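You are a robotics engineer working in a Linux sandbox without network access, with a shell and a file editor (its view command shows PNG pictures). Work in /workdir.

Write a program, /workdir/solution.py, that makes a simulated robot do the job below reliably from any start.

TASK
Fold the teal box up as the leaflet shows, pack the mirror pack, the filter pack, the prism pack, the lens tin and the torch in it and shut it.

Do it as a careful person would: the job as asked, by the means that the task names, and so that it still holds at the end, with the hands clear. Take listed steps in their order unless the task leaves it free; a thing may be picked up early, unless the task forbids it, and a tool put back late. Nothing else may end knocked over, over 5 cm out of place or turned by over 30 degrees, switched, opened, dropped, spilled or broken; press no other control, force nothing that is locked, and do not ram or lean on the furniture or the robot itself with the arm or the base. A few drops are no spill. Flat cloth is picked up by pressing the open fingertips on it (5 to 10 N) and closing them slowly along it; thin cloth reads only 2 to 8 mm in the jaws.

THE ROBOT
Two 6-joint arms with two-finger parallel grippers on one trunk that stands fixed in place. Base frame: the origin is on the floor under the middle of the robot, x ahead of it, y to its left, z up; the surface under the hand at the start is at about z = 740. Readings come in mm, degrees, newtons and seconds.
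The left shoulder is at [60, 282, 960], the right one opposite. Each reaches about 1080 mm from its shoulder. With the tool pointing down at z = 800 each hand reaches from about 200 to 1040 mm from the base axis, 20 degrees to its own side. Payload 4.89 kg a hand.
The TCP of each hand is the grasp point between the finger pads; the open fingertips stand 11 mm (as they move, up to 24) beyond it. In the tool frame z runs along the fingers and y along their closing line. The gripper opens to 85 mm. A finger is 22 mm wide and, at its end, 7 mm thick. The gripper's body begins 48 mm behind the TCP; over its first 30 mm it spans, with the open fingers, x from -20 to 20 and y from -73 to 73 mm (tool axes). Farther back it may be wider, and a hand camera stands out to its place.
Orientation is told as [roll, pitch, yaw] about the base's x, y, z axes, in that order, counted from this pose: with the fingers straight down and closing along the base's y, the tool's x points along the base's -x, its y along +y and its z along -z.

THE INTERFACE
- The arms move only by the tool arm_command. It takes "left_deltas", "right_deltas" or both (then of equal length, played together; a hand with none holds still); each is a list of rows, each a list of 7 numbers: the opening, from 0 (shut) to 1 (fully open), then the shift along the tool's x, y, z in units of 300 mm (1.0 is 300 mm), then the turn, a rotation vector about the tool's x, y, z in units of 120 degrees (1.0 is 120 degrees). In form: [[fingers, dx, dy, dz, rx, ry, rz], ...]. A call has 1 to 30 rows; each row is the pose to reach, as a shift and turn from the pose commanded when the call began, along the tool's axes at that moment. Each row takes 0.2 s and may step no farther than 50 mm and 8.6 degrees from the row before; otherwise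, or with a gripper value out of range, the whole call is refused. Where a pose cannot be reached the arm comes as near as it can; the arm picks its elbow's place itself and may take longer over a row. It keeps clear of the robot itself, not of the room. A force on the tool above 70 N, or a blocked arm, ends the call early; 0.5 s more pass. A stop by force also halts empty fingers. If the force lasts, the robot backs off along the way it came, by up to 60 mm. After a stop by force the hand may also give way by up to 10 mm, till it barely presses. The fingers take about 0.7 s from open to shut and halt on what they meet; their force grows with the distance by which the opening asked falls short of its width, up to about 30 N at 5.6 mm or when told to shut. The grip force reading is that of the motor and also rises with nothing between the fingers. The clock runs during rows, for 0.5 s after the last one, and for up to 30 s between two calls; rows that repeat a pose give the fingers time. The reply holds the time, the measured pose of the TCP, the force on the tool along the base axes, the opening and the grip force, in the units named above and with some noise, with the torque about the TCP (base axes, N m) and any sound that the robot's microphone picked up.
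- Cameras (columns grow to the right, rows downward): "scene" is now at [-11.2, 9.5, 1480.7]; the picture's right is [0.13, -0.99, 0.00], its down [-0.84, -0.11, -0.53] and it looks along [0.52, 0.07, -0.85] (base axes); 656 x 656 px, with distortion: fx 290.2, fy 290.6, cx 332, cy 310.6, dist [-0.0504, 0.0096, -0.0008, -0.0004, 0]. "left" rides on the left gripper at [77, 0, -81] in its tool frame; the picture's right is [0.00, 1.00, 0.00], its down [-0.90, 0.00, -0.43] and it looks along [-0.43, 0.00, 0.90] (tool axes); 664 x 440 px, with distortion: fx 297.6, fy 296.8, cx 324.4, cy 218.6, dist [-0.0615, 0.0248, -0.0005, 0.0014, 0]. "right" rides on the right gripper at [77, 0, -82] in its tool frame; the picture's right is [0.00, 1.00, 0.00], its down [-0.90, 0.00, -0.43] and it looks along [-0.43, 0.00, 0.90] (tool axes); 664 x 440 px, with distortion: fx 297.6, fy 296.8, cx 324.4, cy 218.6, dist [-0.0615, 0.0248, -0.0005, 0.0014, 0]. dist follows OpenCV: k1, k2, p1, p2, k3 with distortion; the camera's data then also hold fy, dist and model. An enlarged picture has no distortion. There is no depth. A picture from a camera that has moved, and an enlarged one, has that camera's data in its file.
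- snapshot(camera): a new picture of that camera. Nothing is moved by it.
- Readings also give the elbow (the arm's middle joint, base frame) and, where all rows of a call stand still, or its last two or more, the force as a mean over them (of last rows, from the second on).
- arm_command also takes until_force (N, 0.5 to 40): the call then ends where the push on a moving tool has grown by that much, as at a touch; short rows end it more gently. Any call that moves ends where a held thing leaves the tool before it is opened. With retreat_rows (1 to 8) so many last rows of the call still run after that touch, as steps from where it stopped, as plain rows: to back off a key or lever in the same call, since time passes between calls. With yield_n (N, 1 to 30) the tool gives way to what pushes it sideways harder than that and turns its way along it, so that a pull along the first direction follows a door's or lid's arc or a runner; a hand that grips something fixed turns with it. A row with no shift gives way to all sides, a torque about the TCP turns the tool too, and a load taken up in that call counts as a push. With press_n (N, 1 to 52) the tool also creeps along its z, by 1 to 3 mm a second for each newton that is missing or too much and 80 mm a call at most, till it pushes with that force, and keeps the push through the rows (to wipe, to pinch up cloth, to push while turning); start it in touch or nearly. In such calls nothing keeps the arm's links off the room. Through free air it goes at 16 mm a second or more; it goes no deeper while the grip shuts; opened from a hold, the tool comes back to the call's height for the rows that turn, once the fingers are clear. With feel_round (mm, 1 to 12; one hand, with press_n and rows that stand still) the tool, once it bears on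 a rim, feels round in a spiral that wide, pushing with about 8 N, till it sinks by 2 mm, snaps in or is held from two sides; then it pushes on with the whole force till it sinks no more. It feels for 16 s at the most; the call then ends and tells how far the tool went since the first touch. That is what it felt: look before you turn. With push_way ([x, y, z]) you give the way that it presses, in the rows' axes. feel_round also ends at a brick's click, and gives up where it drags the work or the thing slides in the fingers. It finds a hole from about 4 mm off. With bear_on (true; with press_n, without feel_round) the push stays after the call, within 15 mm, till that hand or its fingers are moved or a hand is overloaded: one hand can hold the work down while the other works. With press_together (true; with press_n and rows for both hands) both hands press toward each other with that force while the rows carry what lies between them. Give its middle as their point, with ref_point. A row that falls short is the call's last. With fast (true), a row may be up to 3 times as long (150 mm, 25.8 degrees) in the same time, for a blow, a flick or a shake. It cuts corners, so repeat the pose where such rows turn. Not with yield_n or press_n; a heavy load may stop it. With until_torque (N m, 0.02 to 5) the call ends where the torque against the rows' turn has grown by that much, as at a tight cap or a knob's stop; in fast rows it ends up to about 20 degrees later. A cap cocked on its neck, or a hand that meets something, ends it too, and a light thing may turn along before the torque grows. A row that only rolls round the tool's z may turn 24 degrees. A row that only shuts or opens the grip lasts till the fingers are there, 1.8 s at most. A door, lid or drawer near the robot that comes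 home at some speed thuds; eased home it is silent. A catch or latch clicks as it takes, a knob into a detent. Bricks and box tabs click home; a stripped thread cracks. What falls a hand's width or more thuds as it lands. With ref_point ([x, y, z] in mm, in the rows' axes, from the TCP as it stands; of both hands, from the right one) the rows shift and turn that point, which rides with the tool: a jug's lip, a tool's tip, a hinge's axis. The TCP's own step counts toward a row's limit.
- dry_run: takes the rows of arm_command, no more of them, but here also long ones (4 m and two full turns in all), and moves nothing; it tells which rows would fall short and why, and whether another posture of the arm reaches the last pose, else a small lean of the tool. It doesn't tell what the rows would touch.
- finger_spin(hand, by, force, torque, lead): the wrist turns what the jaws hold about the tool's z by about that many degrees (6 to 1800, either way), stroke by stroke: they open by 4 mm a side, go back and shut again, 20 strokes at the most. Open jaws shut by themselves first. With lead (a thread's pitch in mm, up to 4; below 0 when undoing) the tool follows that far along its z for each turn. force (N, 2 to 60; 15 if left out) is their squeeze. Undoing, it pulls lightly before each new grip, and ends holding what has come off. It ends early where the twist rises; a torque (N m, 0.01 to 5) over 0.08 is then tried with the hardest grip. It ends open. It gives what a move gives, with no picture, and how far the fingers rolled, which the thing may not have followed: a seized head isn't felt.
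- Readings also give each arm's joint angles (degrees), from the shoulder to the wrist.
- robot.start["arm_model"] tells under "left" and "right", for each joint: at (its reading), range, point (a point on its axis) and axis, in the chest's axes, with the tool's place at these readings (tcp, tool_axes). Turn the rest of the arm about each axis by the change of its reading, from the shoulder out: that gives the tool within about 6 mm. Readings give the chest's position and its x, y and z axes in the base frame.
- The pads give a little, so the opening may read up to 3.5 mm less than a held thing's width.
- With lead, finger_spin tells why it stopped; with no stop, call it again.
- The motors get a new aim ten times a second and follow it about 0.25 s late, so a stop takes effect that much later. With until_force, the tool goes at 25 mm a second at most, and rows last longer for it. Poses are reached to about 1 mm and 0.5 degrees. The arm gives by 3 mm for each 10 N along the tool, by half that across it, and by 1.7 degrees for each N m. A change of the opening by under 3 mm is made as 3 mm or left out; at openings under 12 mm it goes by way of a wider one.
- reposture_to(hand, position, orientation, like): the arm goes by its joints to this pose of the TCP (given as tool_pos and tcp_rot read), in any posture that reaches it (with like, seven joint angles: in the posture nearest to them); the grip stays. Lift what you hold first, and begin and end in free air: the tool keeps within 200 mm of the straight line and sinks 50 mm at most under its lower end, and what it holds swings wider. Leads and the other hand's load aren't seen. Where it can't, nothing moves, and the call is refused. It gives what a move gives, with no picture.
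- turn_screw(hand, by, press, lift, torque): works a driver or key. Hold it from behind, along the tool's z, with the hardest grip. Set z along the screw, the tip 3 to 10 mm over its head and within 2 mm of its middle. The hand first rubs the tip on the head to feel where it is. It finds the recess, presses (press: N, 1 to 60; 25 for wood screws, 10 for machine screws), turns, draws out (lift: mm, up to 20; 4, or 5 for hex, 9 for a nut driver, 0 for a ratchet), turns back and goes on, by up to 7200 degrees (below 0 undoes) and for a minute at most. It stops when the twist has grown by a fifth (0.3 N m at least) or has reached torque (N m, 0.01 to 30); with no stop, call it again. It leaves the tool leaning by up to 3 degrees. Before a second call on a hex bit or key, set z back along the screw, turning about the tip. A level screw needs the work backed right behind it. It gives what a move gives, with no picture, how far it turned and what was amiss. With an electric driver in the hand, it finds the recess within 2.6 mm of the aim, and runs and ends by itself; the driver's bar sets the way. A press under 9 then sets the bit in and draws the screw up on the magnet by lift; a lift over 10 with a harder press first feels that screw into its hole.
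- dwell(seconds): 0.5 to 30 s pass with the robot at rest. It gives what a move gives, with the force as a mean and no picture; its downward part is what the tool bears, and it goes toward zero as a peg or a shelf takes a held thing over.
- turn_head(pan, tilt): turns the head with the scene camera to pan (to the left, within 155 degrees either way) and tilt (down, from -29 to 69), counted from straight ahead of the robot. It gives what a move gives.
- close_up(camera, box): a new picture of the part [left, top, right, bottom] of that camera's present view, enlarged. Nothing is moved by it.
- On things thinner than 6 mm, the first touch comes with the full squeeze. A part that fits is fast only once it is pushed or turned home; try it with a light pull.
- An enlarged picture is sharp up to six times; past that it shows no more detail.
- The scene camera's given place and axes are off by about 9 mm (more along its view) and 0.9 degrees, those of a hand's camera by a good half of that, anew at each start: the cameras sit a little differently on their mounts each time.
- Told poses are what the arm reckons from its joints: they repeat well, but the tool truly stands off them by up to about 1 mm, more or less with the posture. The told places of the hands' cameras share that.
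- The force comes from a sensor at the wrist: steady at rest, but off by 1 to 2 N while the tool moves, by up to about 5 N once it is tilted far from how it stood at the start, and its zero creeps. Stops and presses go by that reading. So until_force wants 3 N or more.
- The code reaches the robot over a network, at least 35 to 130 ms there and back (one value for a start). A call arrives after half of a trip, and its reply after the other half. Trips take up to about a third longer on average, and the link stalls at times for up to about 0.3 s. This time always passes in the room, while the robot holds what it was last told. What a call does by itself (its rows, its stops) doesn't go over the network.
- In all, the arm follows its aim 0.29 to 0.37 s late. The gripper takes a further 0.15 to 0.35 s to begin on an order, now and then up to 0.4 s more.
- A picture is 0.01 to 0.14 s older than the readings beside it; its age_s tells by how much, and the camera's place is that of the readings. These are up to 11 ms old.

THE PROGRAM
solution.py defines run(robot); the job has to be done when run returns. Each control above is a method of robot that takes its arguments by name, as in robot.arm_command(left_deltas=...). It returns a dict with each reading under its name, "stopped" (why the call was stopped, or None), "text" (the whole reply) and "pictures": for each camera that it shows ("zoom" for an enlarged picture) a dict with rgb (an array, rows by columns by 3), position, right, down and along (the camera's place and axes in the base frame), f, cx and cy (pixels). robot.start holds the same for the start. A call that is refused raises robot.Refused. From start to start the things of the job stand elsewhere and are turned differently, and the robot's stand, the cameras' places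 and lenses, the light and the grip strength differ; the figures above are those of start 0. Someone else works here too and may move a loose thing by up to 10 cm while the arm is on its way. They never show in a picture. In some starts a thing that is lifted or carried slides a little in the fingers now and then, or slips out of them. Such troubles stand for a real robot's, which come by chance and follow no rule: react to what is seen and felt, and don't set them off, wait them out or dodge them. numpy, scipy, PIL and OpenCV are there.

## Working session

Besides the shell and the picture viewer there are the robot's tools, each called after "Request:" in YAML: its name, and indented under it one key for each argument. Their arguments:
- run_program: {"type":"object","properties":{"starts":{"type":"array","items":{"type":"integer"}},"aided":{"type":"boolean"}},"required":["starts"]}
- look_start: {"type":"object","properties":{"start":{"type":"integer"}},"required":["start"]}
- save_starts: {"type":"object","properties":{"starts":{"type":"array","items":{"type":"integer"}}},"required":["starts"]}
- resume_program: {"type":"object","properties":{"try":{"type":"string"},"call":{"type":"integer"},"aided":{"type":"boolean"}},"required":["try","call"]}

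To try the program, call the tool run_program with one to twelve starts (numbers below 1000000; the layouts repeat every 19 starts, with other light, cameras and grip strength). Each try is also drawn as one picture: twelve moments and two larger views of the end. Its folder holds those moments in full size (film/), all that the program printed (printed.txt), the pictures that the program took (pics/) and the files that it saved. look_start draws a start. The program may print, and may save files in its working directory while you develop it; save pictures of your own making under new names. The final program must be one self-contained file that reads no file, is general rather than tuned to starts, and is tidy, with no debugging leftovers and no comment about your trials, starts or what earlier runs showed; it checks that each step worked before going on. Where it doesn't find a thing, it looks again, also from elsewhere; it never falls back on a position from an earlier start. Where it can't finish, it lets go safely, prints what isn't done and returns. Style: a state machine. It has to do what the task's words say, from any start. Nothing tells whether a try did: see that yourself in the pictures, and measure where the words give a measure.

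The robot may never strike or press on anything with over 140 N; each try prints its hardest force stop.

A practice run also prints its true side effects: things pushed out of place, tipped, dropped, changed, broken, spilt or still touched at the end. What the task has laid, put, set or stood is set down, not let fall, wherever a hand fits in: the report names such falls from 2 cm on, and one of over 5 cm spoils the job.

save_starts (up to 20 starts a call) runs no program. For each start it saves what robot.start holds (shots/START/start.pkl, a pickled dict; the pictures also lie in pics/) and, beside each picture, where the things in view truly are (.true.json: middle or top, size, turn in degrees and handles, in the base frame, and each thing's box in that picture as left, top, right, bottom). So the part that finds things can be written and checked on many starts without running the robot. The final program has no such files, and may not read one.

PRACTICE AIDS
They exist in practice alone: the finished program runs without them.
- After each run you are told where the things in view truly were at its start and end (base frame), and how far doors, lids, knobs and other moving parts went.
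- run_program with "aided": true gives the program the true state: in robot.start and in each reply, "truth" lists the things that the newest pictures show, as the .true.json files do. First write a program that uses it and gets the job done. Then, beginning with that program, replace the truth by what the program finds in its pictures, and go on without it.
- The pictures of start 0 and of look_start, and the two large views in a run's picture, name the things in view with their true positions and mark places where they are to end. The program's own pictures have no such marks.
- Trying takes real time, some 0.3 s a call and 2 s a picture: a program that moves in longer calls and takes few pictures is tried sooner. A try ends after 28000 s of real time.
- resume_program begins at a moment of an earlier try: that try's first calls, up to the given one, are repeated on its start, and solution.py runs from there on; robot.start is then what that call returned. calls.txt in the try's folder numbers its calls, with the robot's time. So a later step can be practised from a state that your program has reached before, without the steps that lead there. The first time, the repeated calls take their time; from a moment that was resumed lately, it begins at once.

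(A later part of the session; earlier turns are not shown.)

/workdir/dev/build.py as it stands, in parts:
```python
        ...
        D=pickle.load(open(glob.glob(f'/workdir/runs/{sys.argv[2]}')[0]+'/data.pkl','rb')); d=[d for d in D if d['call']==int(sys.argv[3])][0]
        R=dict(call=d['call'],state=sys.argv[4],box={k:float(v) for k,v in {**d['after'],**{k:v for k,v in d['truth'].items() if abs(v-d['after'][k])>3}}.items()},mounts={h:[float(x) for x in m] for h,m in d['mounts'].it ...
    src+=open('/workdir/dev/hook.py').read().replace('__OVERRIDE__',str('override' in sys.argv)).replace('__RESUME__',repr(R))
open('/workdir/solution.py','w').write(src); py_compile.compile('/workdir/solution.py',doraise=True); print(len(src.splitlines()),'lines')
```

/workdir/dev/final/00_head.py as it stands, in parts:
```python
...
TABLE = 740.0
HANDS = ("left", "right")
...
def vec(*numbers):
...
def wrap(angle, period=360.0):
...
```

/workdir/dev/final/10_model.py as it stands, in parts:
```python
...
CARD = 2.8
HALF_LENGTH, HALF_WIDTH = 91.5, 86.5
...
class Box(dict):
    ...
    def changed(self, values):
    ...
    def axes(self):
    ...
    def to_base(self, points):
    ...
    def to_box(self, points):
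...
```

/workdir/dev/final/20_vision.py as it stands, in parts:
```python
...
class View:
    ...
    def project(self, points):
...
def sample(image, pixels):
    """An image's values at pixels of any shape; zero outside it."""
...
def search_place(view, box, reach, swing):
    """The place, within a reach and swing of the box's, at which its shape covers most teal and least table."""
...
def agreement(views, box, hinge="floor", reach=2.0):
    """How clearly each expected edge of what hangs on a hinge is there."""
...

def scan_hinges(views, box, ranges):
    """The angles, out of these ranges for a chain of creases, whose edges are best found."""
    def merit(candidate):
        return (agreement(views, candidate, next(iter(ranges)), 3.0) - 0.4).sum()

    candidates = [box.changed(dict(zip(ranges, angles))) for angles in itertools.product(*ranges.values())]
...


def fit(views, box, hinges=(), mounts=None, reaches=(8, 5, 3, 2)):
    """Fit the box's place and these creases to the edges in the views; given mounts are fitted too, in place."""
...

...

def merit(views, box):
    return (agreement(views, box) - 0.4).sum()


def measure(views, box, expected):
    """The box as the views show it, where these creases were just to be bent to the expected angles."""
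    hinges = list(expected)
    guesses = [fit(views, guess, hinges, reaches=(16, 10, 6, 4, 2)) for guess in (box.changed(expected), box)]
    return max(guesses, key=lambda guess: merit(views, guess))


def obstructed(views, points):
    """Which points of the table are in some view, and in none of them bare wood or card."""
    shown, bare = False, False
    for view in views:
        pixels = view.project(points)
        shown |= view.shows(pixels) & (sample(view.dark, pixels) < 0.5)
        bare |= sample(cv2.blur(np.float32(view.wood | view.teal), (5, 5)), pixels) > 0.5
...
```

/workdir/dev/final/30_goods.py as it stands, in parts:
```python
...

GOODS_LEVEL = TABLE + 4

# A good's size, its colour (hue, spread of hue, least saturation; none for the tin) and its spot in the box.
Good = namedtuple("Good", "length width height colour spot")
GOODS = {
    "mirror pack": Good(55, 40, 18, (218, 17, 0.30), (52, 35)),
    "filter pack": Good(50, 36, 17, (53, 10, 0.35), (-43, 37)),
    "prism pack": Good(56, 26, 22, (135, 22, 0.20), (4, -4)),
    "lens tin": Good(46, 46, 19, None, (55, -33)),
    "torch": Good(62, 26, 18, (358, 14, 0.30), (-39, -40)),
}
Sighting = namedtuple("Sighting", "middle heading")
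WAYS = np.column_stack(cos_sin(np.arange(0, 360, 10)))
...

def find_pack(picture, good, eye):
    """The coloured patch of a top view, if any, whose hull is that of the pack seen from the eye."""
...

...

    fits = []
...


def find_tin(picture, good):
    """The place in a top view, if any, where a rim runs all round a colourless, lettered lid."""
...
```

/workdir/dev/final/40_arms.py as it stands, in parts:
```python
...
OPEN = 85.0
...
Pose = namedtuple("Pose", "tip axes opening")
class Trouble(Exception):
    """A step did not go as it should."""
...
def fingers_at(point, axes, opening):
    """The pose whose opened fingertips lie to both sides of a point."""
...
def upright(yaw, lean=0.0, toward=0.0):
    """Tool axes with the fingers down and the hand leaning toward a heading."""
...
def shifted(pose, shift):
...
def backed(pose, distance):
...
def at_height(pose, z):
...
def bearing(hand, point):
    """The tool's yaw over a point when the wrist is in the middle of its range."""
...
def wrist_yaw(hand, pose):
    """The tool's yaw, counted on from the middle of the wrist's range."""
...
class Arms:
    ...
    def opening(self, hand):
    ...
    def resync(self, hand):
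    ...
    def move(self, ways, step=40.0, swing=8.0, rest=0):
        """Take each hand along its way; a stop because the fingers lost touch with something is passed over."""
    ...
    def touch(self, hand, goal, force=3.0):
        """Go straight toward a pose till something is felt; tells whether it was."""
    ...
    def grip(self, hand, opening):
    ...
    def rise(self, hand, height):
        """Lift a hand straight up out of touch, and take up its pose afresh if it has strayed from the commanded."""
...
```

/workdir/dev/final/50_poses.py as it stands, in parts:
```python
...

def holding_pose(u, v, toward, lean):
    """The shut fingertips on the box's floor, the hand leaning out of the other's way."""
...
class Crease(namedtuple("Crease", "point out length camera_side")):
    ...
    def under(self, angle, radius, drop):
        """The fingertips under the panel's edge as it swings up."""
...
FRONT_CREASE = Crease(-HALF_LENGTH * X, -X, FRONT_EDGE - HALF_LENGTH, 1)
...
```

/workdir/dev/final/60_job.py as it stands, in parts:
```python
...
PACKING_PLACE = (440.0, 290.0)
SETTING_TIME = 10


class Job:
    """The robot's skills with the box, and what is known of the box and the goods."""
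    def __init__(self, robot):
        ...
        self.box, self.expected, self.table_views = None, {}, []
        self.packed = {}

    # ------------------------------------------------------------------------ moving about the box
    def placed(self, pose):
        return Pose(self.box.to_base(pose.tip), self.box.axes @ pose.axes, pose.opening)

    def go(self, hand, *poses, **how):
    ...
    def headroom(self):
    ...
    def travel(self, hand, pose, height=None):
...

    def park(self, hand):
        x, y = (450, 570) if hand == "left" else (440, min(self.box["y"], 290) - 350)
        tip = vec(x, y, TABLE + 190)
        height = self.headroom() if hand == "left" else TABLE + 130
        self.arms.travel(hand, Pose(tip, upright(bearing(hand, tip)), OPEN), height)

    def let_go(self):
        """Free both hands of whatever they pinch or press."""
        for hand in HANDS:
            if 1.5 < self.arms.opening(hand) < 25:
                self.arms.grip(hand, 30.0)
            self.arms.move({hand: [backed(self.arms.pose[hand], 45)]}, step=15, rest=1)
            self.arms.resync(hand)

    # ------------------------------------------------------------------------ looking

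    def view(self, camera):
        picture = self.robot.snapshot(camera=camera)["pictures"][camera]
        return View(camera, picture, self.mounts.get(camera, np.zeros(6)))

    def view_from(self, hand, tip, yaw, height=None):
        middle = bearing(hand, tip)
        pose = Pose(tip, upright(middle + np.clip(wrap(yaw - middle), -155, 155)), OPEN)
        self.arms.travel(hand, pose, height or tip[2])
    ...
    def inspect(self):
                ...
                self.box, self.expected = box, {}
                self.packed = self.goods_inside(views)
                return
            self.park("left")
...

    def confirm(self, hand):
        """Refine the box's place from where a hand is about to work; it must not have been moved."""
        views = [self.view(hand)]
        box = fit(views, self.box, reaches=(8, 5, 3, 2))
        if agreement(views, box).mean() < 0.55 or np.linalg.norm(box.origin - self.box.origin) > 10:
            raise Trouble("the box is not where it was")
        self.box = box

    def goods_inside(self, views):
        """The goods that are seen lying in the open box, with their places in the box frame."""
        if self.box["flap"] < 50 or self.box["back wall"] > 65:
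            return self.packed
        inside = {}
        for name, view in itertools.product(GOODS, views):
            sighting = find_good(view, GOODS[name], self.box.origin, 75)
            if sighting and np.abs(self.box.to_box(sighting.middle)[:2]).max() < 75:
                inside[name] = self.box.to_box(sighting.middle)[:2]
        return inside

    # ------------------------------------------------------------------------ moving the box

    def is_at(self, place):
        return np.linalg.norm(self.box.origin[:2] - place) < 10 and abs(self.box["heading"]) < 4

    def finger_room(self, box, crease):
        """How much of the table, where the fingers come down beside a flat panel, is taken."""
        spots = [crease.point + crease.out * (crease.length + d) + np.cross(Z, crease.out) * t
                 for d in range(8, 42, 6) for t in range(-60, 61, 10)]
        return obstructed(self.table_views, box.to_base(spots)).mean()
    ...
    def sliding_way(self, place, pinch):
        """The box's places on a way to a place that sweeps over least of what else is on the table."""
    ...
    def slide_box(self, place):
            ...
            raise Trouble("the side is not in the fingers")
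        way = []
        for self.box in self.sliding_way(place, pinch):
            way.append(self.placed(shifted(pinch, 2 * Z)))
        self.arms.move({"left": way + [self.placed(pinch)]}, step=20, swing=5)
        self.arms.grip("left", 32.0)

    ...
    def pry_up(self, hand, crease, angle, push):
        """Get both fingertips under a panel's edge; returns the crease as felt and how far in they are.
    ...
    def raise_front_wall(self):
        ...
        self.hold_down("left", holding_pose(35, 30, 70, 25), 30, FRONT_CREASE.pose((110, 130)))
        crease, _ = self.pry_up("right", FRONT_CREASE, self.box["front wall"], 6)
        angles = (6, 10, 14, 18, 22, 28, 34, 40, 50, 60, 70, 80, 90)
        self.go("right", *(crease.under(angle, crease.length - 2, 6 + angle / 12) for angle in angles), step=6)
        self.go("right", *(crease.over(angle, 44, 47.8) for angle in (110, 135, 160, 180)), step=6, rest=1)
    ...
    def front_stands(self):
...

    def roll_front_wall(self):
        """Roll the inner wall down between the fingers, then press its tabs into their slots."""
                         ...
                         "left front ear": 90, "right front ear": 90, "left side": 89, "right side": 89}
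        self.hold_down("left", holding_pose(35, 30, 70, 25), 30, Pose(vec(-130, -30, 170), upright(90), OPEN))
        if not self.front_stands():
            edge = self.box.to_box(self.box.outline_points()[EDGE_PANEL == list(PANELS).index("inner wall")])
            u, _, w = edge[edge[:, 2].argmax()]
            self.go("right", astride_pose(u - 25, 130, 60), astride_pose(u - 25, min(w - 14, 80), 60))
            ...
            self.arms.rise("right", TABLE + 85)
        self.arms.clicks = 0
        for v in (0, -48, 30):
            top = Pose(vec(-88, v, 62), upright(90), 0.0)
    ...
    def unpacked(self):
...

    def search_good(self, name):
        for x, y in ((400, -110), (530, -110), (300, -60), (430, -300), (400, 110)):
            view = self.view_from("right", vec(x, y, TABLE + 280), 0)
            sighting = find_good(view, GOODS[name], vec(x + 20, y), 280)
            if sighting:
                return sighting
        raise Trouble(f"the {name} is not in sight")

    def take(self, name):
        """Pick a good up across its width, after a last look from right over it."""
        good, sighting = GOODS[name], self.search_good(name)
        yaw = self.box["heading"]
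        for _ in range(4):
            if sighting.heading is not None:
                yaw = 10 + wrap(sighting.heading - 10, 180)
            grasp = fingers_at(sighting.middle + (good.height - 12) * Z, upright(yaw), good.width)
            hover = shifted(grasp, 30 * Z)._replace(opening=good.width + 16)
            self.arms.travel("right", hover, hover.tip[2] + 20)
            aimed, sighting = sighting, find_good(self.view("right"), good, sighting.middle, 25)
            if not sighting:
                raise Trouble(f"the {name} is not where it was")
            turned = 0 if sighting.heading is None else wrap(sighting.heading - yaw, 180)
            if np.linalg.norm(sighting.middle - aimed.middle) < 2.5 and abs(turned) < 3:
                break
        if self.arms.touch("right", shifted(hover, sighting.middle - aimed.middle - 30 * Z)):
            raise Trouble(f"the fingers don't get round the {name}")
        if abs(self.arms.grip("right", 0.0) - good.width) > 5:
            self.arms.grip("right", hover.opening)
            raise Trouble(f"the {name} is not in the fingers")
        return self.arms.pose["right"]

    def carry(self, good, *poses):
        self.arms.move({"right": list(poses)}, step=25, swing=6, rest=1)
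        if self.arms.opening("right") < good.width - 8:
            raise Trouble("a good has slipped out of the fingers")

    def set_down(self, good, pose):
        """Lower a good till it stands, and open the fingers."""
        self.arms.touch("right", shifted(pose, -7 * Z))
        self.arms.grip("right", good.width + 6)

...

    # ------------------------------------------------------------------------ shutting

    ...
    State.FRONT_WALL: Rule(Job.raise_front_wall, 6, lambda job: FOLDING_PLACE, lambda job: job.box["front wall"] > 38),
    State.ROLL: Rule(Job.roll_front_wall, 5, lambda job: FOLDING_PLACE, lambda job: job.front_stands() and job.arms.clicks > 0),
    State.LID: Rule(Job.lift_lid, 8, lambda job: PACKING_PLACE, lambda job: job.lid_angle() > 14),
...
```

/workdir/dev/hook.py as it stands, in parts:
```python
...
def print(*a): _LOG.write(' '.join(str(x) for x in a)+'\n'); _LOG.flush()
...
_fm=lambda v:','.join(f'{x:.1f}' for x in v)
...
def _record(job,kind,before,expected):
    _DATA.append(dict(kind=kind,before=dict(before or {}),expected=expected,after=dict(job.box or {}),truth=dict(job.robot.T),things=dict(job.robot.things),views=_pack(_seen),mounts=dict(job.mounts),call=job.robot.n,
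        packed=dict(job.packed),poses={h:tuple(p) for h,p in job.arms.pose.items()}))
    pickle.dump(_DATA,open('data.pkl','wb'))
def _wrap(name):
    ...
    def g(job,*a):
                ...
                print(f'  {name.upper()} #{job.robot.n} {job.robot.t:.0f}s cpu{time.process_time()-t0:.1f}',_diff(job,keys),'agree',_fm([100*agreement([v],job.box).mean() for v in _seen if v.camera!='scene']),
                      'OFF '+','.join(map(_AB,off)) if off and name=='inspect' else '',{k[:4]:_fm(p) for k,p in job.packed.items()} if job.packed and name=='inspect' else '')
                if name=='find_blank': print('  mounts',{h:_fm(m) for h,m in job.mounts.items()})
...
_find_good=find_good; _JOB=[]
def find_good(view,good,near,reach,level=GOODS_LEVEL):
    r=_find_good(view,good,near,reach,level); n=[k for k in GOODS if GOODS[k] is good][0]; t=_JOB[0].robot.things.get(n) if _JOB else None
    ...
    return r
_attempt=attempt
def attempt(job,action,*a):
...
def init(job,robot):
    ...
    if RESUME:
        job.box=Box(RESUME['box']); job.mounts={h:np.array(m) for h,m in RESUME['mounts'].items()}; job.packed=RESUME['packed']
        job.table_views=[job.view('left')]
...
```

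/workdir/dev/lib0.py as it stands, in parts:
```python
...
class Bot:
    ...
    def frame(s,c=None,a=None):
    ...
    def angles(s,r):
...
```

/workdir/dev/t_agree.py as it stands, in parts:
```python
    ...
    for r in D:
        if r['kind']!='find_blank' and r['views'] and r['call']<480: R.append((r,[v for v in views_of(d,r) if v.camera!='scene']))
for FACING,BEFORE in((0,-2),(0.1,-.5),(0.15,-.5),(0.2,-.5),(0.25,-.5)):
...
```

```bash
cd /workdir && python3 - <<'EOF'
import re
def sub(f,a,b,n=1):
    s=open(f).read(); assert s.count(a)>=1,(f,a[:60]); open(f,'w').write(s.replace(a,b,n))
def cut(f,a,b,new):
    s=open(f).read(); i=s.index(a); j=s.index(b,i); open(f,'w').write(s[:i]+new+s[j:])
V='dev/final/20_vision.py'; G='dev/final/30_goods.py'; J='dev/final/60_job.py'; A='dev/final/40_arms.py'
cut(V,'def scan_hinges','def fit(','''def best_match(views, boxes, hinge="floor", reach=2.0):
    return max(boxes, key=lambda box: (agreement(views, box, hinge, reach) - 0.4).sum())


''')
cut(V,'def merit(views','def obstructed','''def measure(views, box, expected):
    """The box as the views show it, where these creases were just to be bent to the expected angles."""
    hinges = list(expected)
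    box = best_match(views, [fit(views, guess, hinges, reaches=(16, 10, 6, 4, 2))
                             for guess in (box.changed(expected), box)])
    for hinge in hinges:
        if (agreement(views, box, hinge) - 0.6).sum() < 0:
            guess = best_match(views, [box.changed({hinge: angle}) for angle in range(-20, 115, 3)], hinge, 4.0)
            box = best_match(views, [box, fit(views, guess, hinges)])
    return box


''')
cut(G,'GOODS_LEVEL = ','# A good','TRAY = TABLE + 4\n\n')
cut(G,'Sighting = ','WAYS','''
# The middle of the face that a good rests on, the heading of its length and the good as it lies.
Sighting = namedtuple("Sighting", "middle heading good")
''')
cut(G,'def find_good','def find_pack','''def find_good(view, good, near, reach):
    """Where a good is, on the level and within reach of a point; None where the view doesn't show it."""
    on_its_side = good._replace(width=good.height, height=good.width)
    for good in (good, on_its_side) if good.colour else (good,):
        steps = np.arange(-reach - good.length, reach + good.length + 1.0)
        grid = np.stack(np.broadcast_arrays(near[0] + steps, near[1] + steps[:, None], near[2] + good.height), -1)
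        picture = cv2.cvtColor(sample(view.rgb, view.project(grid)) / 255, cv2.COLOR_RGB2HSV)
        found = find_pack(picture, good, view.position - grid[0, 0]) if good.colour else find_tin(picture, good)
        if found:
            return Sighting(grid[0, 0] + vec(found[0], found[1], -good.height), found[2], good)
    return None


def resting_point(view, sighting):
    """The point under a good, on the table where there is wood round it and else on the tray."""
    ring = sighting.middle + np.column_stack([WAYS, np.zeros(len(WAYS))]) * 0.6 * sighting.good.length
    return vec(*sighting.middle[:2], TABLE if sample(view.wood, view.project(ring)).mean() > 0.4 else TRAY)


''')
sub(J,"        self.packed = {}\n","        self.packed, self.astray, self.misses = set(), {}, Counter()\n")
cut(J,'    def park(self','    # ------------------------------------------------------------------------ looking','''    def park(self, hand):
        x, y = (450, 570) if hand == "left" else (440, min(self.box["y"], 290) - 350)
        pose = Pose(vec(x, y, TABLE + 190), upright(bearing(hand, self.box.origin)), OPEN)
        self.arms.travel(hand, pose, self.headroom() if hand == "left" else TABLE + 130)

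    def clear_hands(self):
        """Park the right hand; the left one goes first where it is over it."""
        if self.arms.pose["right"].tip[2] < min(TABLE + 100, self.arms.pose["left"].tip[2]):
            self.park("left")
        self.park("right")

    def let_go(self):
        """Free both hands of whatever they pinch or press; a good is set down first."""
        for hand in HANDS:
            pose, width = self.arms.pose[hand], self.arms.opening(hand)
            if pose.opening == 0 and width > LEAST_WIDTH:
                self.arms.touch(hand, at_height(pose, TABLE))
            if pose.opening == 0 and width > 1.5:
                self.arms.grip(hand, max(30.0, width + 8))
            self.arms.move({hand: [backed(self.arms.pose[hand], 45)]}, step=15, rest=1)
            self.arms.resync(hand)

''')
sub(J,"SETTING_TIME = 10\n","SETTING_TIME = 10\nLEAST_WIDTH = 10\n")
sub(J,'''        for hand in HANDS:
            self.arms.rise(hand, TABLE + 110)
        self.park("right")
        for attempt in range(3):''','''        self.clear_hands()
        for _ in range(3):''')
sub(J,'''                self.packed = self.goods_inside(views)
''','''                self.check_goods(views)
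''')
cut(J,'    def confirm(self','    # ------------------------------------------------------------------------ moving the box','''    def confirm(self, hand):
        """Refine the box's place from where a hand is about to work; it must not have been moved."""
        views = [self.view(hand)]
        box = best_match(views, [fit(views, guess) for guess in (self.box, search_place(views[0], self.box, 100, 12)[0])])
        if agreement(views, box).mean() < 0.5 or np.linalg.norm(box.origin - self.box.origin) > 10:
            raise Trouble("the box is not where it was")
        self.box = box

    def check_goods(self, views):
        """Note which goods the views show on their spots in the open box, and which lie astray in it."""
        self.astray = {}
        if self.box["flap"] < 50 or self.box["back wall"] > 65:
            return
        for name, view in itertools.product(GOODS, views):
            sighting = find_good(view, GOODS[name], self.box.to_base(CARD * Z), 75)
            if sighting and np.abs(self.box.to_box(sighting.middle)[:2]).max() < 80:
                self.astray[name] = sighting
        for name, sighting in list(self.astray.items()):
            self.packed.discard(name)
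            if self.is_on_spot(sighting) or self.misses[name] > 3:
                self.packed.add(name)
                del self.astray[name]

    def is_on_spot(self, sighting):
        askew = 0 if sighting.heading is None else wrap(sighting.heading - self.box["heading"], 180)
        return np.linalg.norm(self.box.to_box(sighting.middle)[:2] - sighting.good.spot) < 9 and abs(askew) < 20

''')
sub(J,'''        way = []
        for self.box in self.sliding_way(place, pinch):
            way.append(self.placed(shifted(pinch, 2 * Z)))
        self.arms.move({"left": way + [self.placed(pinch)]}, step=20, swing=5)
''','''        boxes = self.sliding_way(place, pinch)
        self.box = boxes[-1]
        way = [placed(box, shifted(pinch, 2 * Z)) for box in boxes] + [self.placed(pinch)]
        self.arms.move({"left": way}, step=20, swing=5)
''')
sub(J,"        return Pose(self.box.to_base(pose.tip), self.box.axes @ pose.axes, pose.opening)\n","        return placed(self.box, pose)\n")
sub('dev/final/50_poses.py','def holding_pose','''def placed(box, pose):
    """A pose of the box frame in the base frame."""
    return Pose(box.to_base(pose.tip), box.axes @ pose.axes, pose.opening)


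def holding_pose''')
sub(J,'''crease, _ = self.pry_up("right", FRONT_CREASE, self.box["front wall"], 6)''','''crease, radius = self.pry_up("right", FRONT_CREASE, self.box["front wall"], 8)''')
sub(J,"crease.under(angle, crease.length - 2, 6 + angle / 12)","crease.under(angle, radius - 1, 7 + angle / 14)")
sub(J,'''        self.arms.clicks = 0
        for v in''','''        for v in''')
sub(J,'''upright(90), OPEN))
        if not self.front_stands():
''','''upright(90), OPEN))
        if not self.front_stands():
            self.arms.clicks = 0
''')
sub(J,'''    def roll_front_wall''','''    def front_is_locked(self):
        return self.front_stands() and (self.arms.clicks >= 2 or self.box["wall top"] > 86)

    def roll_front_wall''')
sub(J,"lambda job: job.front_stands() and job.arms.clicks > 0","Job.front_is_locked")
cut(J,'    def search_good','    # ------------------------------------------------------------------------ shutting','''    def search_good(self, name):
        """Look for a good over the tray, then round it and round the box."""
        for x, y in ((400, -110), (530, -110), (400, 100), (300, -60), (430, -300), (400, 290), (300, 150)):
            view = self.view_from("right", vec(x, y, TABLE + 280), 0)
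            sighting = find_good(view, GOODS[name], vec(x + 20, y, TRAY), 280)
            if sighting:
                return sighting._replace(middle=resting_point(view, sighting))
        raise Trouble(f"the {name} is not in sight")

    def take(self, name, sighting, by_its_ends):
        """Pick a good up after a last look from right over it; returns how it lay."""
        for _ in range(4):
            good, aimed = sighting.good, sighting
            heading = self.box["heading"] if aimed.heading is None else aimed.heading
            span = good.length if by_its_ends else good.width
            yaw = 10 + wrap(heading + 90 * by_its_ends - 10, 180)
            grasp = fingers_at(aimed.middle + (good.height - 12) * Z, upright(yaw), span)._replace(opening=span + 16)
            self.arms.travel("right", shifted(grasp, 55 * Z), grasp.tip[2] + 55)
            sighting = find_good(self.view("right"), GOODS[name], aimed.middle, 25)
            if not sighting:
                raise Trouble(f"the {name} is not where it was")
            turned = 0 if sighting.heading is None else wrap(sighting.heading - heading, 180)
            if np.linalg.norm(sighting.middle - aimed.middle) < 2.5 and abs(turned) < 3 and sighting.good == good:
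                break
        self.misses[name] += 1
        if self.arms.touch("right", shifted(grasp, sighting.middle - aimed.middle)):
            raise Trouble(f"the fingers don't get round the {name}")
        if self.arms.grip("right", 0.0) < LEAST_WIDTH:
            raise Trouble(f"the {name} is not in the fingers")
        self.misses[name] = 0
        return sighting

    def carry(self, pose):
        self.arms.move({"right": [pose]}, step=25, swing=6, rest=1)
        if self.arms.opening("right") < LEAST_WIDTH:
            raise Trouble("a good has slipped out of the fingers")

    def set_down(self, pose):
        """Lower a good till it stands, and open the fingers."""
        self.arms.touch("right", shifted(pose, -7 * Z))
        self.arms.grip("right", self.arms.opening("right") + 7)

    def pack_good(self):
        """Carry the next good low over the table, lift it over the wall and set it down on its spot.

        One that the fingers didn't get round is taken by its ends and first laid on the free table.
        """
        name = self.unpacked()[0]
        by_its_ends = self.misses[name] % 2 == 1
        self.park("left")
        sighting = self.astray.get(name) or self.search_good(name)
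        if self.is_on_spot(sighting):
            self.packed.add(name)
            return
        good, foot = self.take(name, sighting, by_its_ends)[::-2]
        grasp = self.arms.pose["right"]
        hold = grasp.tip[2] - foot[2]
        low, high = TABLE + hold + 35, TABLE + hold + 60
        from_outside = self.box.to_box(foot)[1] < -HALF_WIDTH
        self.carry(at_height(grasp, low if from_outside else high))
        if by_its_ends:
            free = self.placed(Pose(vec(0, -155, hold), upright(90), 0.0))
            self.carry(at_height(free, self.arms.pose["right"].tip[2]))
            self.set_down(free)
            return
        if from_outside:
            self.carry(at_height(self.placed(Pose(vec(good.spot[0], -135, 0), upright(0), 0.0)), low))
        spot = self.aim_at_spot(good, hold)
        self.carry(at_height(self.arms.pose["right"], high))
        self.carry(at_height(spot, high))
        self.set_down(spot)

    def aim_at_spot(self, good, hold):
        """The pose that puts a good on its spot, by how the box stands and how the good sits in the fingers."""
        self.confirm("right")
        pose = self.arms.pose["right"]
        foot = pose.tip - hold * Z
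        held = find_good(self.view("right"), good, foot, 15) or Sighting(foot, None, good)
        askew = 0 if held.heading is None else np.clip(wrap(held.heading - wrist_yaw("right", pose), 180), -12, 12)
        slid = np.clip((held.middle - foot) @ pose.axes[:, 0], -12, 12)
        spot = self.placed(Pose(vec(*good.spot, CARD + hold), upright(-askew), 0.0))
        return shifted(spot, -slid * spot.axes[:, 0])

''')
sub(J,'''        good, foot = self.take(name, sighting, by_its_ends)[::-2]
''','''        foot, _, good = self.take(name, sighting, by_its_ends)
''')
H='dev/hook.py'
sub(H,"packed=dict(job.packed)","packed=set(job.packed)")
sub(H,"{k[:4]:_fm(p) for k,p in job.packed.items()} if job.packed and name=='inspect' else ''","sorted(k[:4] for k in job.packed) if job.packed and name=='inspect' else '',list(job.astray) or ''")
cut(H,'def find_good','_attempt=','''def find_good(view,good,near,reach):
    r=_find_good(view,good,near,reach); n=[k for k in GOODS if GOODS[k].spot==good.spot][0]; t=_JOB[0].robot.things.get(n) if _JOB else None
    if reach!=75 or r and np.abs(r.middle-near).max()<80: print(('    # ' if reach==75 else '')+f"  GOOD {n} pic{view.picture.get('n')} reach {reach}:",r and (_fm(r.middle),r.heading and round(float(r.heading),1),'' if r.good==GOODS[n] else 'SIDE'),'truth',t and (t['centre'],t['yaw']))
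    return r
''')
sub(H,"job.packed=RESUME['packed']","job.packed=set(RESUME['packed'])")
sub('dev/build.py',"packed={k:[float(x) for x in v] for k,v in d['packed'].items()}","packed=list(d['packed'])")
M='dev/mock.py'
cut(M,'    def find_good','    _rs=','''    def find_good(view,good,near,reach):
        name=[k for k in GOODS if GOODS[k] is good][0]; m.width=good.width
        if reach==15: job0[0].n+=1; return None
        return Sighting(vec(*TT[name]['centre'][:2],744),TT[name]['yaw'] if good.colour else None,good)
    Job.check_goods=lambda j,v:j.packed.update(list(GOODS)[:j.n])
    best_match=lambda v,b,*a:b[0]; resting_point=lambda v,s:s.middle
''')
EOF
python3 dev/t_agree.py 041_start0 041_start7 | tail -1; python3 dev/mock.py 0 5 18 11 16
```

```text
0.25 {'inspect': array([0.84, 0.85, 0.85, 0.85, 0.85, 0.86]), 'confirm': array([0.63, 0.67, 0.72, 0.74, 0.77, 0.79])} [2.15 2.42 2.48 2.66 2.67 2.69 2.72 8.11]
start 0 10
  first right right 0.0
The box is packed and shut.
  t 1020 calls 400
start 5 39
  first left left 0.0
The box is packed and shut.
  t 1031 calls 411
start 18 124
  first left right 0.0
The box is packed and shut.
  t 1035 calls 405
start 11 66
  first left left 0.0
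The box is packed and shut.
  t 1049 calls 413
start 16 114
  first left right 0.0
The box is packed and shut.
  t 1033 calls 408
```

```bash
cd /workdir && python3 dev/build.py resume 041_start7 322 PACK
```

```text
1478 lines
```

Request:
resume_program:
  try: "041_start7"
  call: 322
  aided: true

```text
start 7: the program ran to its end; ended at 1106 s after 178 calls; force stops 0; side effects: none; picture: runs/042_start7/film.png
truly, at the start (base frame, mm): teal box middle [420.0, 222.0, 741.0], turned -47.0 degrees; mirror pack middle [482.0, -100.0, 753.0], turned -93.0 degrees; teal box inside top [421.0, 223.0, 743.0], turned -47.0 degrees; filter pack middle [478.0, -190.0, 752.0], turned -93.0 degrees; prism pack middle [397.0, -96.0, 755.0], turned -93.0 degrees; lens tin middle [393.0, -186.0, 753.0], turned -93.0 degrees; torch middle [310.0, -137.0, 753.0], turned -93.0 degrees; blue cloth middle [611.0, -359.0, 766.0], its own corners [[733.0, -355.0, 745.0], [625.0, -395.0, 745.0], [490.0, -385.0, 764.0], [623.0, -365.0, 792.0]], 20% lying open; grey tray middle [635.0, -385.0, 752.0], turned 180.0 degrees; teal box right back ear middle [580.0, 220.0, 741.0], turned to 0.0 degrees (shut 90.0, open 0.0); teal box right side middle [495.0, 141.0, 741.0], turned to 0.0 degrees (shut 90.0, open 0.0); teal box back wall middle [505.0, 301.0, 741.0], turned to -0.0 degrees (shut 90.0, open 0.0); teal box right lid wing middle [657.0, 305.0, 741.0], turned to 0.0 degrees (shut 90.0, open 0.0); teal box lid middle [586.0, 376.0, 741.0], turned to 0.0 degrees (shut 90.0, open 0.0); kit box leaflet middle [885.0, -165.0, 873.0], turned -90.0 degrees; teal box left back ear middle [429.0, 382.0, 741.0], turned to 0.0 degrees (shut 90.0, open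 0.0)
truly, at the end (base frame, mm): teal box middle [435.0, 295.0, 741.0], turned -89.0 degrees; teal box inside top [437.0, 295.0, 743.0], turned -89.0 degrees; cream goods tray middle [395.0, -141.0, 746.0], turned -93.0 degrees; teal box left lid wing middle [436.0, 378.0, 771.0], turned to 87.7 degrees (shut 90.0, open 0.0); teal box left side middle [433.0, 382.0, 766.0], turned to 89.6 degrees (shut 90.0, open 0.0); orange t-shirt middle [645.0, 705.0, 746.0], its own corners (two of the hem, then the upper outer ends) [[811.0, 829.0, 742.0], [479.0, 829.0, 742.0], [576.0, 726.0, 745.0], [714.0, 721.0, 745.0]], the middle of its top edge [645.0, 805.0, 746.0], 49% lying open; teal box lid middle [442.0, 295.0, 789.0], turned to 92.4 degrees (shut 90.0, open 0.0); teal box right side middle [437.0, 208.0, 766.0], turned to 89.2 degrees (shut 90.0, open 0.0); teal box right lid wing middle [441.0, 212.0, 771.0], turned to 87.7 degrees (shut 90.0, open 0.0); teal box wall top middle [346.0, 293.0, 790.0], turned to 88.8 degrees (shut 90.0, open 0.0); teal box back wall middle [527.0, 297.0, 766.0], turned to 87.6 degrees (shut 90.0, open 0.0); teal box lid flap middle [354.0, 293.0, 770.0], turned to 87.3 degrees (shut 90.0, open 0.0); teal box inner wall middle [350.0, 293.0, 766.0], turned to 90.3 degrees (shut 90.0, open 0.0); teal box front wall middle [343.0, 293.0, 766.0], turned to 89.4 degrees (shut 90.0, open 0.0); blue cloth middle [611.0, -359.0, 766.0], its own corners [[733.0, -355.0, 745.0], [625.0, -395.0, 745.0], [490.0, -385.0, 764.0], [623.0, -365.0, 792.0]], 20% lying open; grey tray middle [635.0, -385.0, 752.0], turned 180.0 degrees
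truly, parts that move: teal box right back ear turns from 90 (shut) to 0 (open) degrees: 0 at the start, -27.6 to 145.6 on the way, 89.4 at the end; teal box right side turns from 90 (shut) to 0 (open) degrees: 0 at the start, 0 to 146 on the way, 89.2 at the end; teal box back wall turns from 90 (shut) to 0 (open) degrees: -0 at the start, -0.3 to 88.9 on the way, 87.6 at the end; teal box right lid wing turns from 90 (shut) to 0 (open) degrees: 0 at the start, -0.3 to 127.3 on the way, 87.7 at the end; teal box lid turns from 90 (shut) to 0 (open) degrees: 0 at the start, -0.2 to 92.4 on the way, 92.4 at the end; teal box left back ear turns from 90 (shut) to 0 (open) degrees: 0 at the start, -28 to 143.7 on the way, 89.4 at the end; teal box right front ear turns from 90 (shut) to 0 (open) degrees: -0 at the start, -27.6 to 136 on the way, 89.6 at the end; teal box inner wall turns from 90 (shut) to 0 (open) degrees: 0 at the start, 0 to 109 on the way, 90.3 at the end
 The box is packed and shut.
```

```bash
cd /workdir && grep -v "^    #" runs/042_start7/log.txt | cut -c1-190; awk '/== guide_wings/{c=1} c' runs/042_start7/log.txt | sed -e 's/ !! stopped in row.*/ !!stop/' | cut -c1-170
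```

```text
== pack_good  #323 771s
  GOOD mirror pack pic327 reach 280: ('483.0,-99.2,744.0', 87.6, '') truth ([482.0, -100.0, 753.0], -93.0)
  GOOD mirror pack pic329 reach 25: ('482.1,-99.4,744.0', 88.4, '') truth ([482.0, -100.0, 753.0], -93.0)
  CONFIRM #334 793s cpu0.1 x=442.6(-0.4) y=297.1(+2.1) heading=1.1(+0.1) agree 70.6   
  GOOD mirror pack pic335 reach 15: ('498.1,162.0,775.0', 0.8, '') truth ([497.0, 162.0, 784.0], -178.0)
  INSPECT #348 819s cpu0.3 x=441.9(-1.1) y=295.7(+0.7) heading=1.3(+0.3) agree 86.8,85.6  ['mirr'] 
== pack_good  #348 819s
  GOOD filter pack pic352 reach 280: ('479.2,-190.1,744.0', 87.9, '') truth ([478.0, -190.0, 752.0], -93.0)
  GOOD filter pack pic354 reach 25: ('477.8,-189.2,744.0', 87.8, '') truth ([478.0, -190.0, 752.0], -93.0)
  CONFIRM #359 841s cpu0.1 x=443.1(+0.1) y=297.1(+2.1) heading=1.2(+0.2) agree 67.3   
  GOOD filter pack pic360 reach 15: ('404.8,161.7,775.0', 3.6, '') truth ([402.0, 160.0, 783.0], -178.0)
  INSPECT #373 867s cpu0.3 x=441.8(-1.2) y=295.3(+0.3) heading=1.3(+0.3) agree 87.0,87.5  ['filt', 'mirr'] 
== pack_good  #373 867s
  GOOD prism pack pic377 reach 280: ('398.0,-96.3,744.0', 88.1, '') truth ([397.0, -96.0, 755.0], -93.0)
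  GOOD prism pack pic379 reach 25: ('446.8,-125.2,744.0', 92.8, '') truth ([446.0, -126.0, 755.0], -88.0)
  GOOD prism pack pic381 reach 25: ('446.5,-125.2,744.0', 92.6, '') truth ([446.0, -126.0, 755.0], -88.0)
  CONFIRM #386 891s cpu0.1 x=443.5(+0.5) y=297.1(+2.1) heading=1.3(+0.3) agree 78.0   
  GOOD prism pack pic387 reach 15: ('449.1,161.3,775.0', 178.9, '') truth ([448.0, 161.0, 786.0], -178.0)
  INSPECT #400 917s cpu0.4 x=442.0(-1.0) y=295.4(+0.4) heading=1.3(+0.3) agree 87.0,86.5  ['filt', 'mirr', 'pris'] 
== pack_good  #400 917s
  GOOD lens tin pic404 reach 280: ('393.0,-184.0,744.0', None, '') truth ([393.0, -186.0, 753.0], -93.0)
  GOOD lens tin pic406 reach 25: ('392.0,-185.0,744.0', None, '') truth ([393.0, -186.0, 753.0], -93.0)
  CONFIRM #411 938s cpu0.1 x=442.9(-0.1) y=296.8(+1.8) heading=1.4(+0.4) agree 73.4   
  GOOD lens tin pic412 reach 15: ('503.0,163.7,775.0', None, '') truth ([500.0, 162.0, 784.0], -93.0)
  INSPECT #425 964s cpu0.3 x=441.8(-1.2) y=295.5(+0.5) heading=1.3(+0.3) agree 88.2,84.8  ['filt', 'lens', 'mirr', 'pris'] 
== pack_good  #425 964s
  GOOD torch pic429 reach 280: ('310.5,-137.1,744.0', 87.5, '') truth ([310.0, -137.0, 753.0], -93.0)
  GOOD torch pic431 reach 25: ('310.2,-137.3,744.0', 87.3, '') truth ([310.0, -137.0, 753.0], -93.0)
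  CONFIRM #436 985s cpu0.1 x=442.8(-0.2) y=297.3(+2.3) heading=1.3(+0.3) agree 87.5   
  GOOD torch pic437 reach 15: ('406.5,161.2,775.0', 3.9, '') truth ([406.0, 160.0, 784.0], -178.0)
  INSPECT #450 1011s cpu0.4 x=442.0(-1.0) y=295.5(+0.5) heading=1.3(+0.3) agree 86.3,85.7  ['filt', 'lens', 'mirr', 'pris', 'torc'] 
== guide_wings_in  #450 1011s
  INSPECT #472 1054s cpu0.4 x=440.1(-0.9) y=296.6(+0.6) heading=1.6(+0.6) bw=87.6(-1.0) lid=62.3(+0.4) lw=88.0(+0.5) lbe=77.5(-12.0) rw=88.0(+1.0) rbe=89.7(+0.2) agree 88.2,97.7 OFF lbe ['fi
== tuck_flap  #472 1054s
  INSPECT #498 1102s cpu0.2 x=434.3(-0.7) y=297.6(+2.6) heading=1.7(+0.7) bw=86.4(-1.2) lid=91.3(-1.1) flap=88.0(+0.7) lbe=77.5(-11.9) agree 85.7,61.6 OFF y,lbe ['filt', 'lens', 'mirr', 'pri
== park ('left',) #498 1102s
== park ('right',) #499 1105s
The box is packed and shut.
== guide_wings_in  #450 1011s
    #451 1015s L 192.6,152.8,104.8 F 1.2,-2.0,-1.2 g46 | bw=34 lid=25 lw=70 rw=70 lbe=86 rbe=87
    #452 1016s L 192.8,82.3,105.5 F 0.5,-1.5,-1.3 g46 | bw=34 lid=25 lw=70 rw=70 lbe=86 rbe=87
    #453 1020s L 77.7,79.0,155.8 F 1.4,-1.9,-1.2 g46 | bw=66 lid=36 lw=70 rw=70 lbe=88 rbe=88
    #454 1021s R -9.5,-355.9,199.4 F 0.4,-0.7,0.9 g85 | bw=66 lid=36 lw=70 rw=70 lbe=88 rbe=88
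    #455 1025s R 87.5,-129.6,156.6 F 1.3,0.4,2.1 g46 | bw=66 lid=37 lw=70 rw=70 lbe=88 rbe=88
    #456 1026s R 77.4,-79.0,156.0 F 1.6,0.2,0.5 g46 | bw=66 lid=37 lw=70 rw=70 lbe=88 rbe=88
    #457 1028s L 70.3,65.1,154.6 F 0.7,0.9,-1.4 g47 | R 69.7,-64.1,154.6 F 1.8,-3.1,1.8 g47 | bw=66 lid=39 lw=92 rw=89 lbe=88 rbe=88
    #458 1030s L 42.0,63.1,146.5 F 1.5,-1.1,-1.6 g47 | R 41.5,-63.5,146.5 F 2.1,-0.7,0.8 g46 | bw=74 lid=42 lw=92 rw=89 lbe=88 rbe=88
    #459 1031s L 20.0,62.6,134.0 F 1.8,0.1,-0.5 g47 | R 19.2,-62.5,134.6 F 2.4,-1.7,0.5 g47 | bw=79 lid=47 lw=92 rw=88 lbe=89 rbe=89
    #460 1033s L 5.0,62.3,122.1 F 0.5,-0.6,-1.4 g46 | R 4.1,-61.9,122.5 F 1.7,0.1,2.3 g46 | bw=83 lid=51 lw=91 rw=88 lbe=89 rbe=89
    #461 1034s L -6.1,62.2,110.5 F 0.4,0.5,-0.9 g47 | R -6.6,-61.6,110.8 F 2.6,-1.7,1.1 g47 | lid=55 lw=91 rw=89 lbe=89 rbe=89
    #462 1036s L -14.3,62.1,97.4 F 1.4,-0.8,-0.9 g47 | R -14.7,-62.3,98.1 F 1.5,-1.2,1.5 g46 | lid=60 lw=91 rw=88 lbe=89
    #463 1037s L -19.9,61.9,85.9 F 0.4,0.1,0.4 g47 | R -20.2,-61.6,86.2 F 1.1,-1.3,1.0 g46 | lid=65 lw=91 rw=90
    #464 1039s L -21.7,65.3,77.5 F 1.4,-0.8,0.1 g46 | R -22.3,-65.1,77.4 F 1.6,0.1,0.7 g46 | lid=68 lw=88 rw=87
    #465 1040s L -8.1,93.3,116.1 F 0.5,-1.8,-0.8 g46 | R -8.3,-93.5,115.8 F 1.5,0.4,0.3 g46 | lid=62 lw=88 rw=87 lbe=90
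    #466 1042s R -8.1,-93.5,129.9 F 1.1,-0.0,0.1 g46 | lid=62 lw=88 rw=87 lbe=90 rbe=90
    #467 1045s R -9.5,-355.4,190.0 F 0.5,0.3,1.4 g85 | lid=62 lw=88 lbe=90
    #468 1047s L -8.4,93.8,256.9 F 1.2,-1.8,-0.7 g46 | lid=62 lw=88 rw=87 lbe=90
    #469 1050s L 1.2,25.3,256.4 F 0.2,-0.9,-0.1 g85 | bw=89 lid=62 lw=88 rw=87
    #471 1054s L 38.5,0.2,256.9 F -0.0,-0.4,0.6 g85 | bw=89 lid=62 lw=88 rw=87 lbe=90 rbe=90
  INSPECT #472 1054s cpu0.4 x=440.1(-0.9) y=296.6(+0.6) heading=1.6(+0.6) bw=87.6(-1.0) lid=62.3(+0.4) lw=88.0(+0.5) lbe=77.5(-12.0) rw=88.0(+1.0) rbe=89.7(+0.2) agree 88
== tuck_flap  #472 1054s
    #473 1057s L 125.4,-9.3,97.9 F 0.5,-0.4,-0.3 g85 | bw=89 lid=62 flap=73
    #474 1058s L 120.2,-9.8,24.2 F -0.1,-0.8,-0.7 g85 | bw=89 lid=62 flap=73
    #475 1060s L 98.3,-9.5,23.8 F 1.8,-0.2,-1.6 g85 | bw=89 lid=62
    #476 1062s R -52.6,-54.7,174.3 F 0.9,-0.3,0.5 g48 | bw=88 lid=61 flap=73
    #477 1064s R -51.7,-28.6,137.7 F 1.3,-0.5,0.7 g48 | bw=88 lid=60 flap=73
    #478 1066s R -61.2,-28.8,101.7 F 0.4,-0.7,1.7 g49 | bw=88 lid=69 flap=78
    #479 1068s l 98.5,-9.5,23.8 F 2.9,-0.5,-1.3 g85 | R -55.4,-28.7,98.5 F -0.1,-0.8,0.5 g48 | bw=88 lid=70 flap=90
    #480 1069s l 98.5,-9.5,23.8 F 2.8,-0.3,-1.8 g85 | R -50.2,-28.6,96.6 F -0.9,-1.0,0.9 g49 | bw=88 lid=70 flap=102
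    #481 1070s R -55.1,-28.5,81.3 F -0.0,-0.5,1.3 g49 | bw=89 lid=75 flap=102
    #482 1072s R -56.8,-28.8,71.3 F -0.1,-1.1,1.3 g49 | bw=89 flap=102
    #483 1073s R -57.3,-28.9,65.1 F 0.8,-0.8,1.2 g49 | bw=89 flap=102
    #484 1074s R -64.7,-28.6,66.5 F 3.0,-0.6,2.4 g48 | bw=88 flap=97
    #485 1075s R -81.1,-54.8,98.6 F 1.2,-1.0,-0.9 g48 | bw=88 lid=82 flap=93
    #486 1077s R -81.1,-54.5,110.4 F 0.2,-0.9,-1.5 g48 | bw=88 lid=82 flap=93
    #487 1079s R -65.0,-0.4,99.2 F 0.4,-0.7,1.0 g0 | bw=88 lid=82 flap=93
    #488 1082s R -65.2,-0.2,54.6 F -0.1,-0.3,2.7 g0 | bw=88 lid=92 flap=87
    #489 1084s bw=88 lid=92 flap=87
    #490 1086s R -65.2,-0.4,110.0 F 0.5,-0.1,0.6 g0 | bw=88 lid=92 flap=87
    #491 1088s L 117.4,-9.3,27.9 F 0.1,-1.3,-0.5 g85 | bw=88 lid=92 flap=87
    #492 1089s R -65.3,-0.5,130.1 F 0.5,-0.4,0.4 g0 | bw=88 lid=92 flap=87
    #493 1092s R -10.2,-357.1,189.3 F 0.1,0.3,1.3 g85 | bw=88 lid=92 flap=87
    #494 1094s L 116.8,-9.5,240.1 F 0.8,-0.6,-1.3 g85 | bw=88 lid=92
    #495 1098s L 4.9,24.8,239.8 F 1.2,-0.3,0.6 g85 | bw=88 lid=92 flap=87
    #497 1102s L 38.7,0.5,239.7 F -0.4,-0.1,0.4 g85 | bw=88 lid=92
  INSPECT #498 1102s cpu0.2 x=434.3(-0.7) y=297.6(+2.6) heading=1.7(+0.7) bw=86.4(-1.2) lid=91.3(-1.1) flap=88.0(+0.7) lbe=77.5(-11.9) agree 85.7,61.6 OFF y,lbe ['filt', 
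== park ('left',) #498 1102s
    #499 1105s L 23.7,272.1,190.5 F -0.7,-0.3,0.5 g85 | 
== park ('right',) #499 1105s
    #500 1106s R -5.2,-358.1,189.2 F 0.0,0.0,1.4 g85 | 
The box is packed and shut.
```

View /workdir/runs/042_start7/film.png

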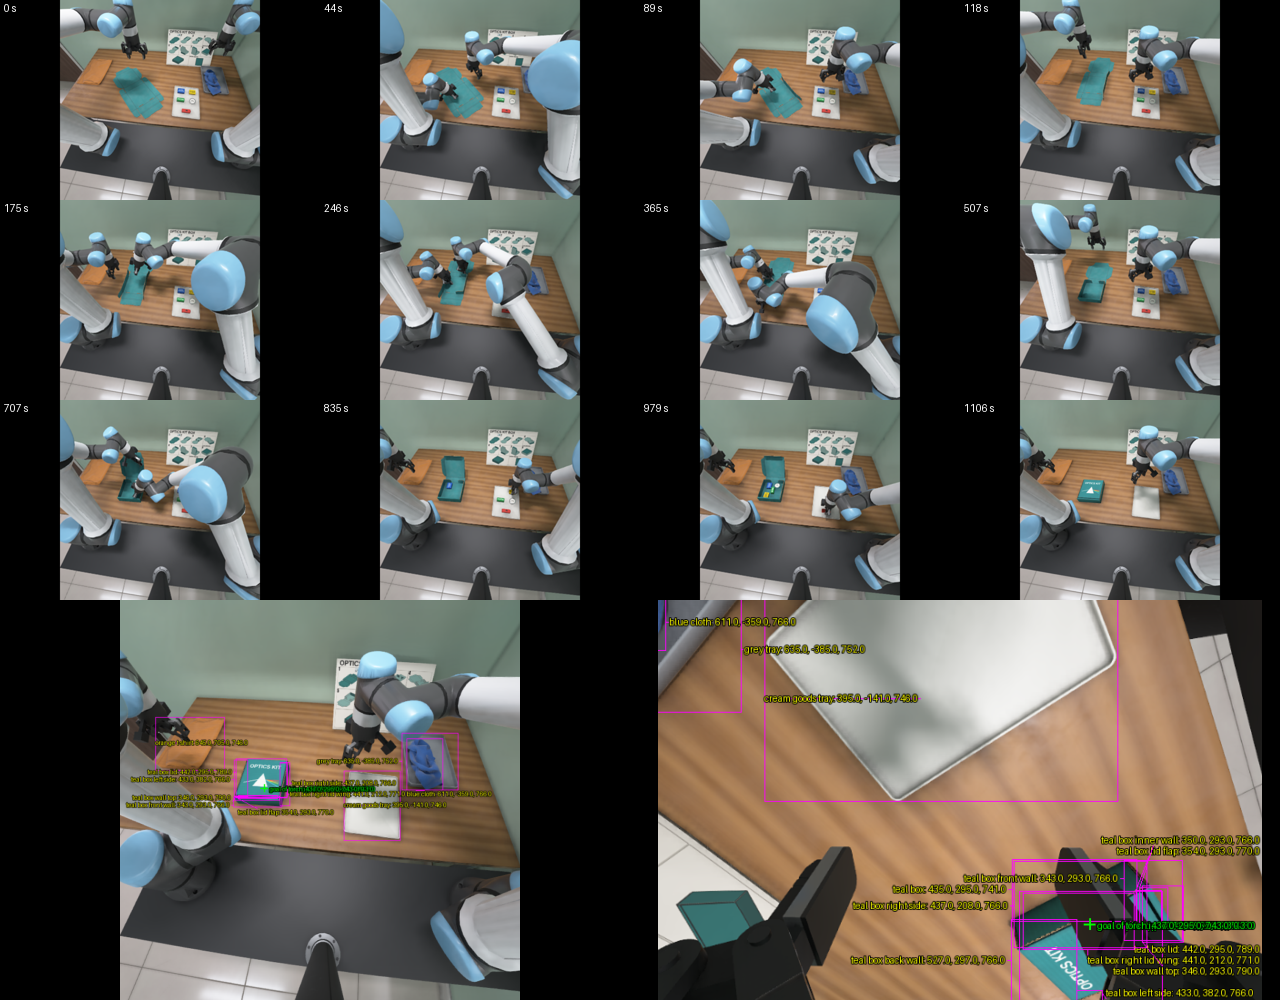

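```bash
cd /workdir && python3 dev/rec.py 042_start7 450 472 498
```

```text
(no output)
```

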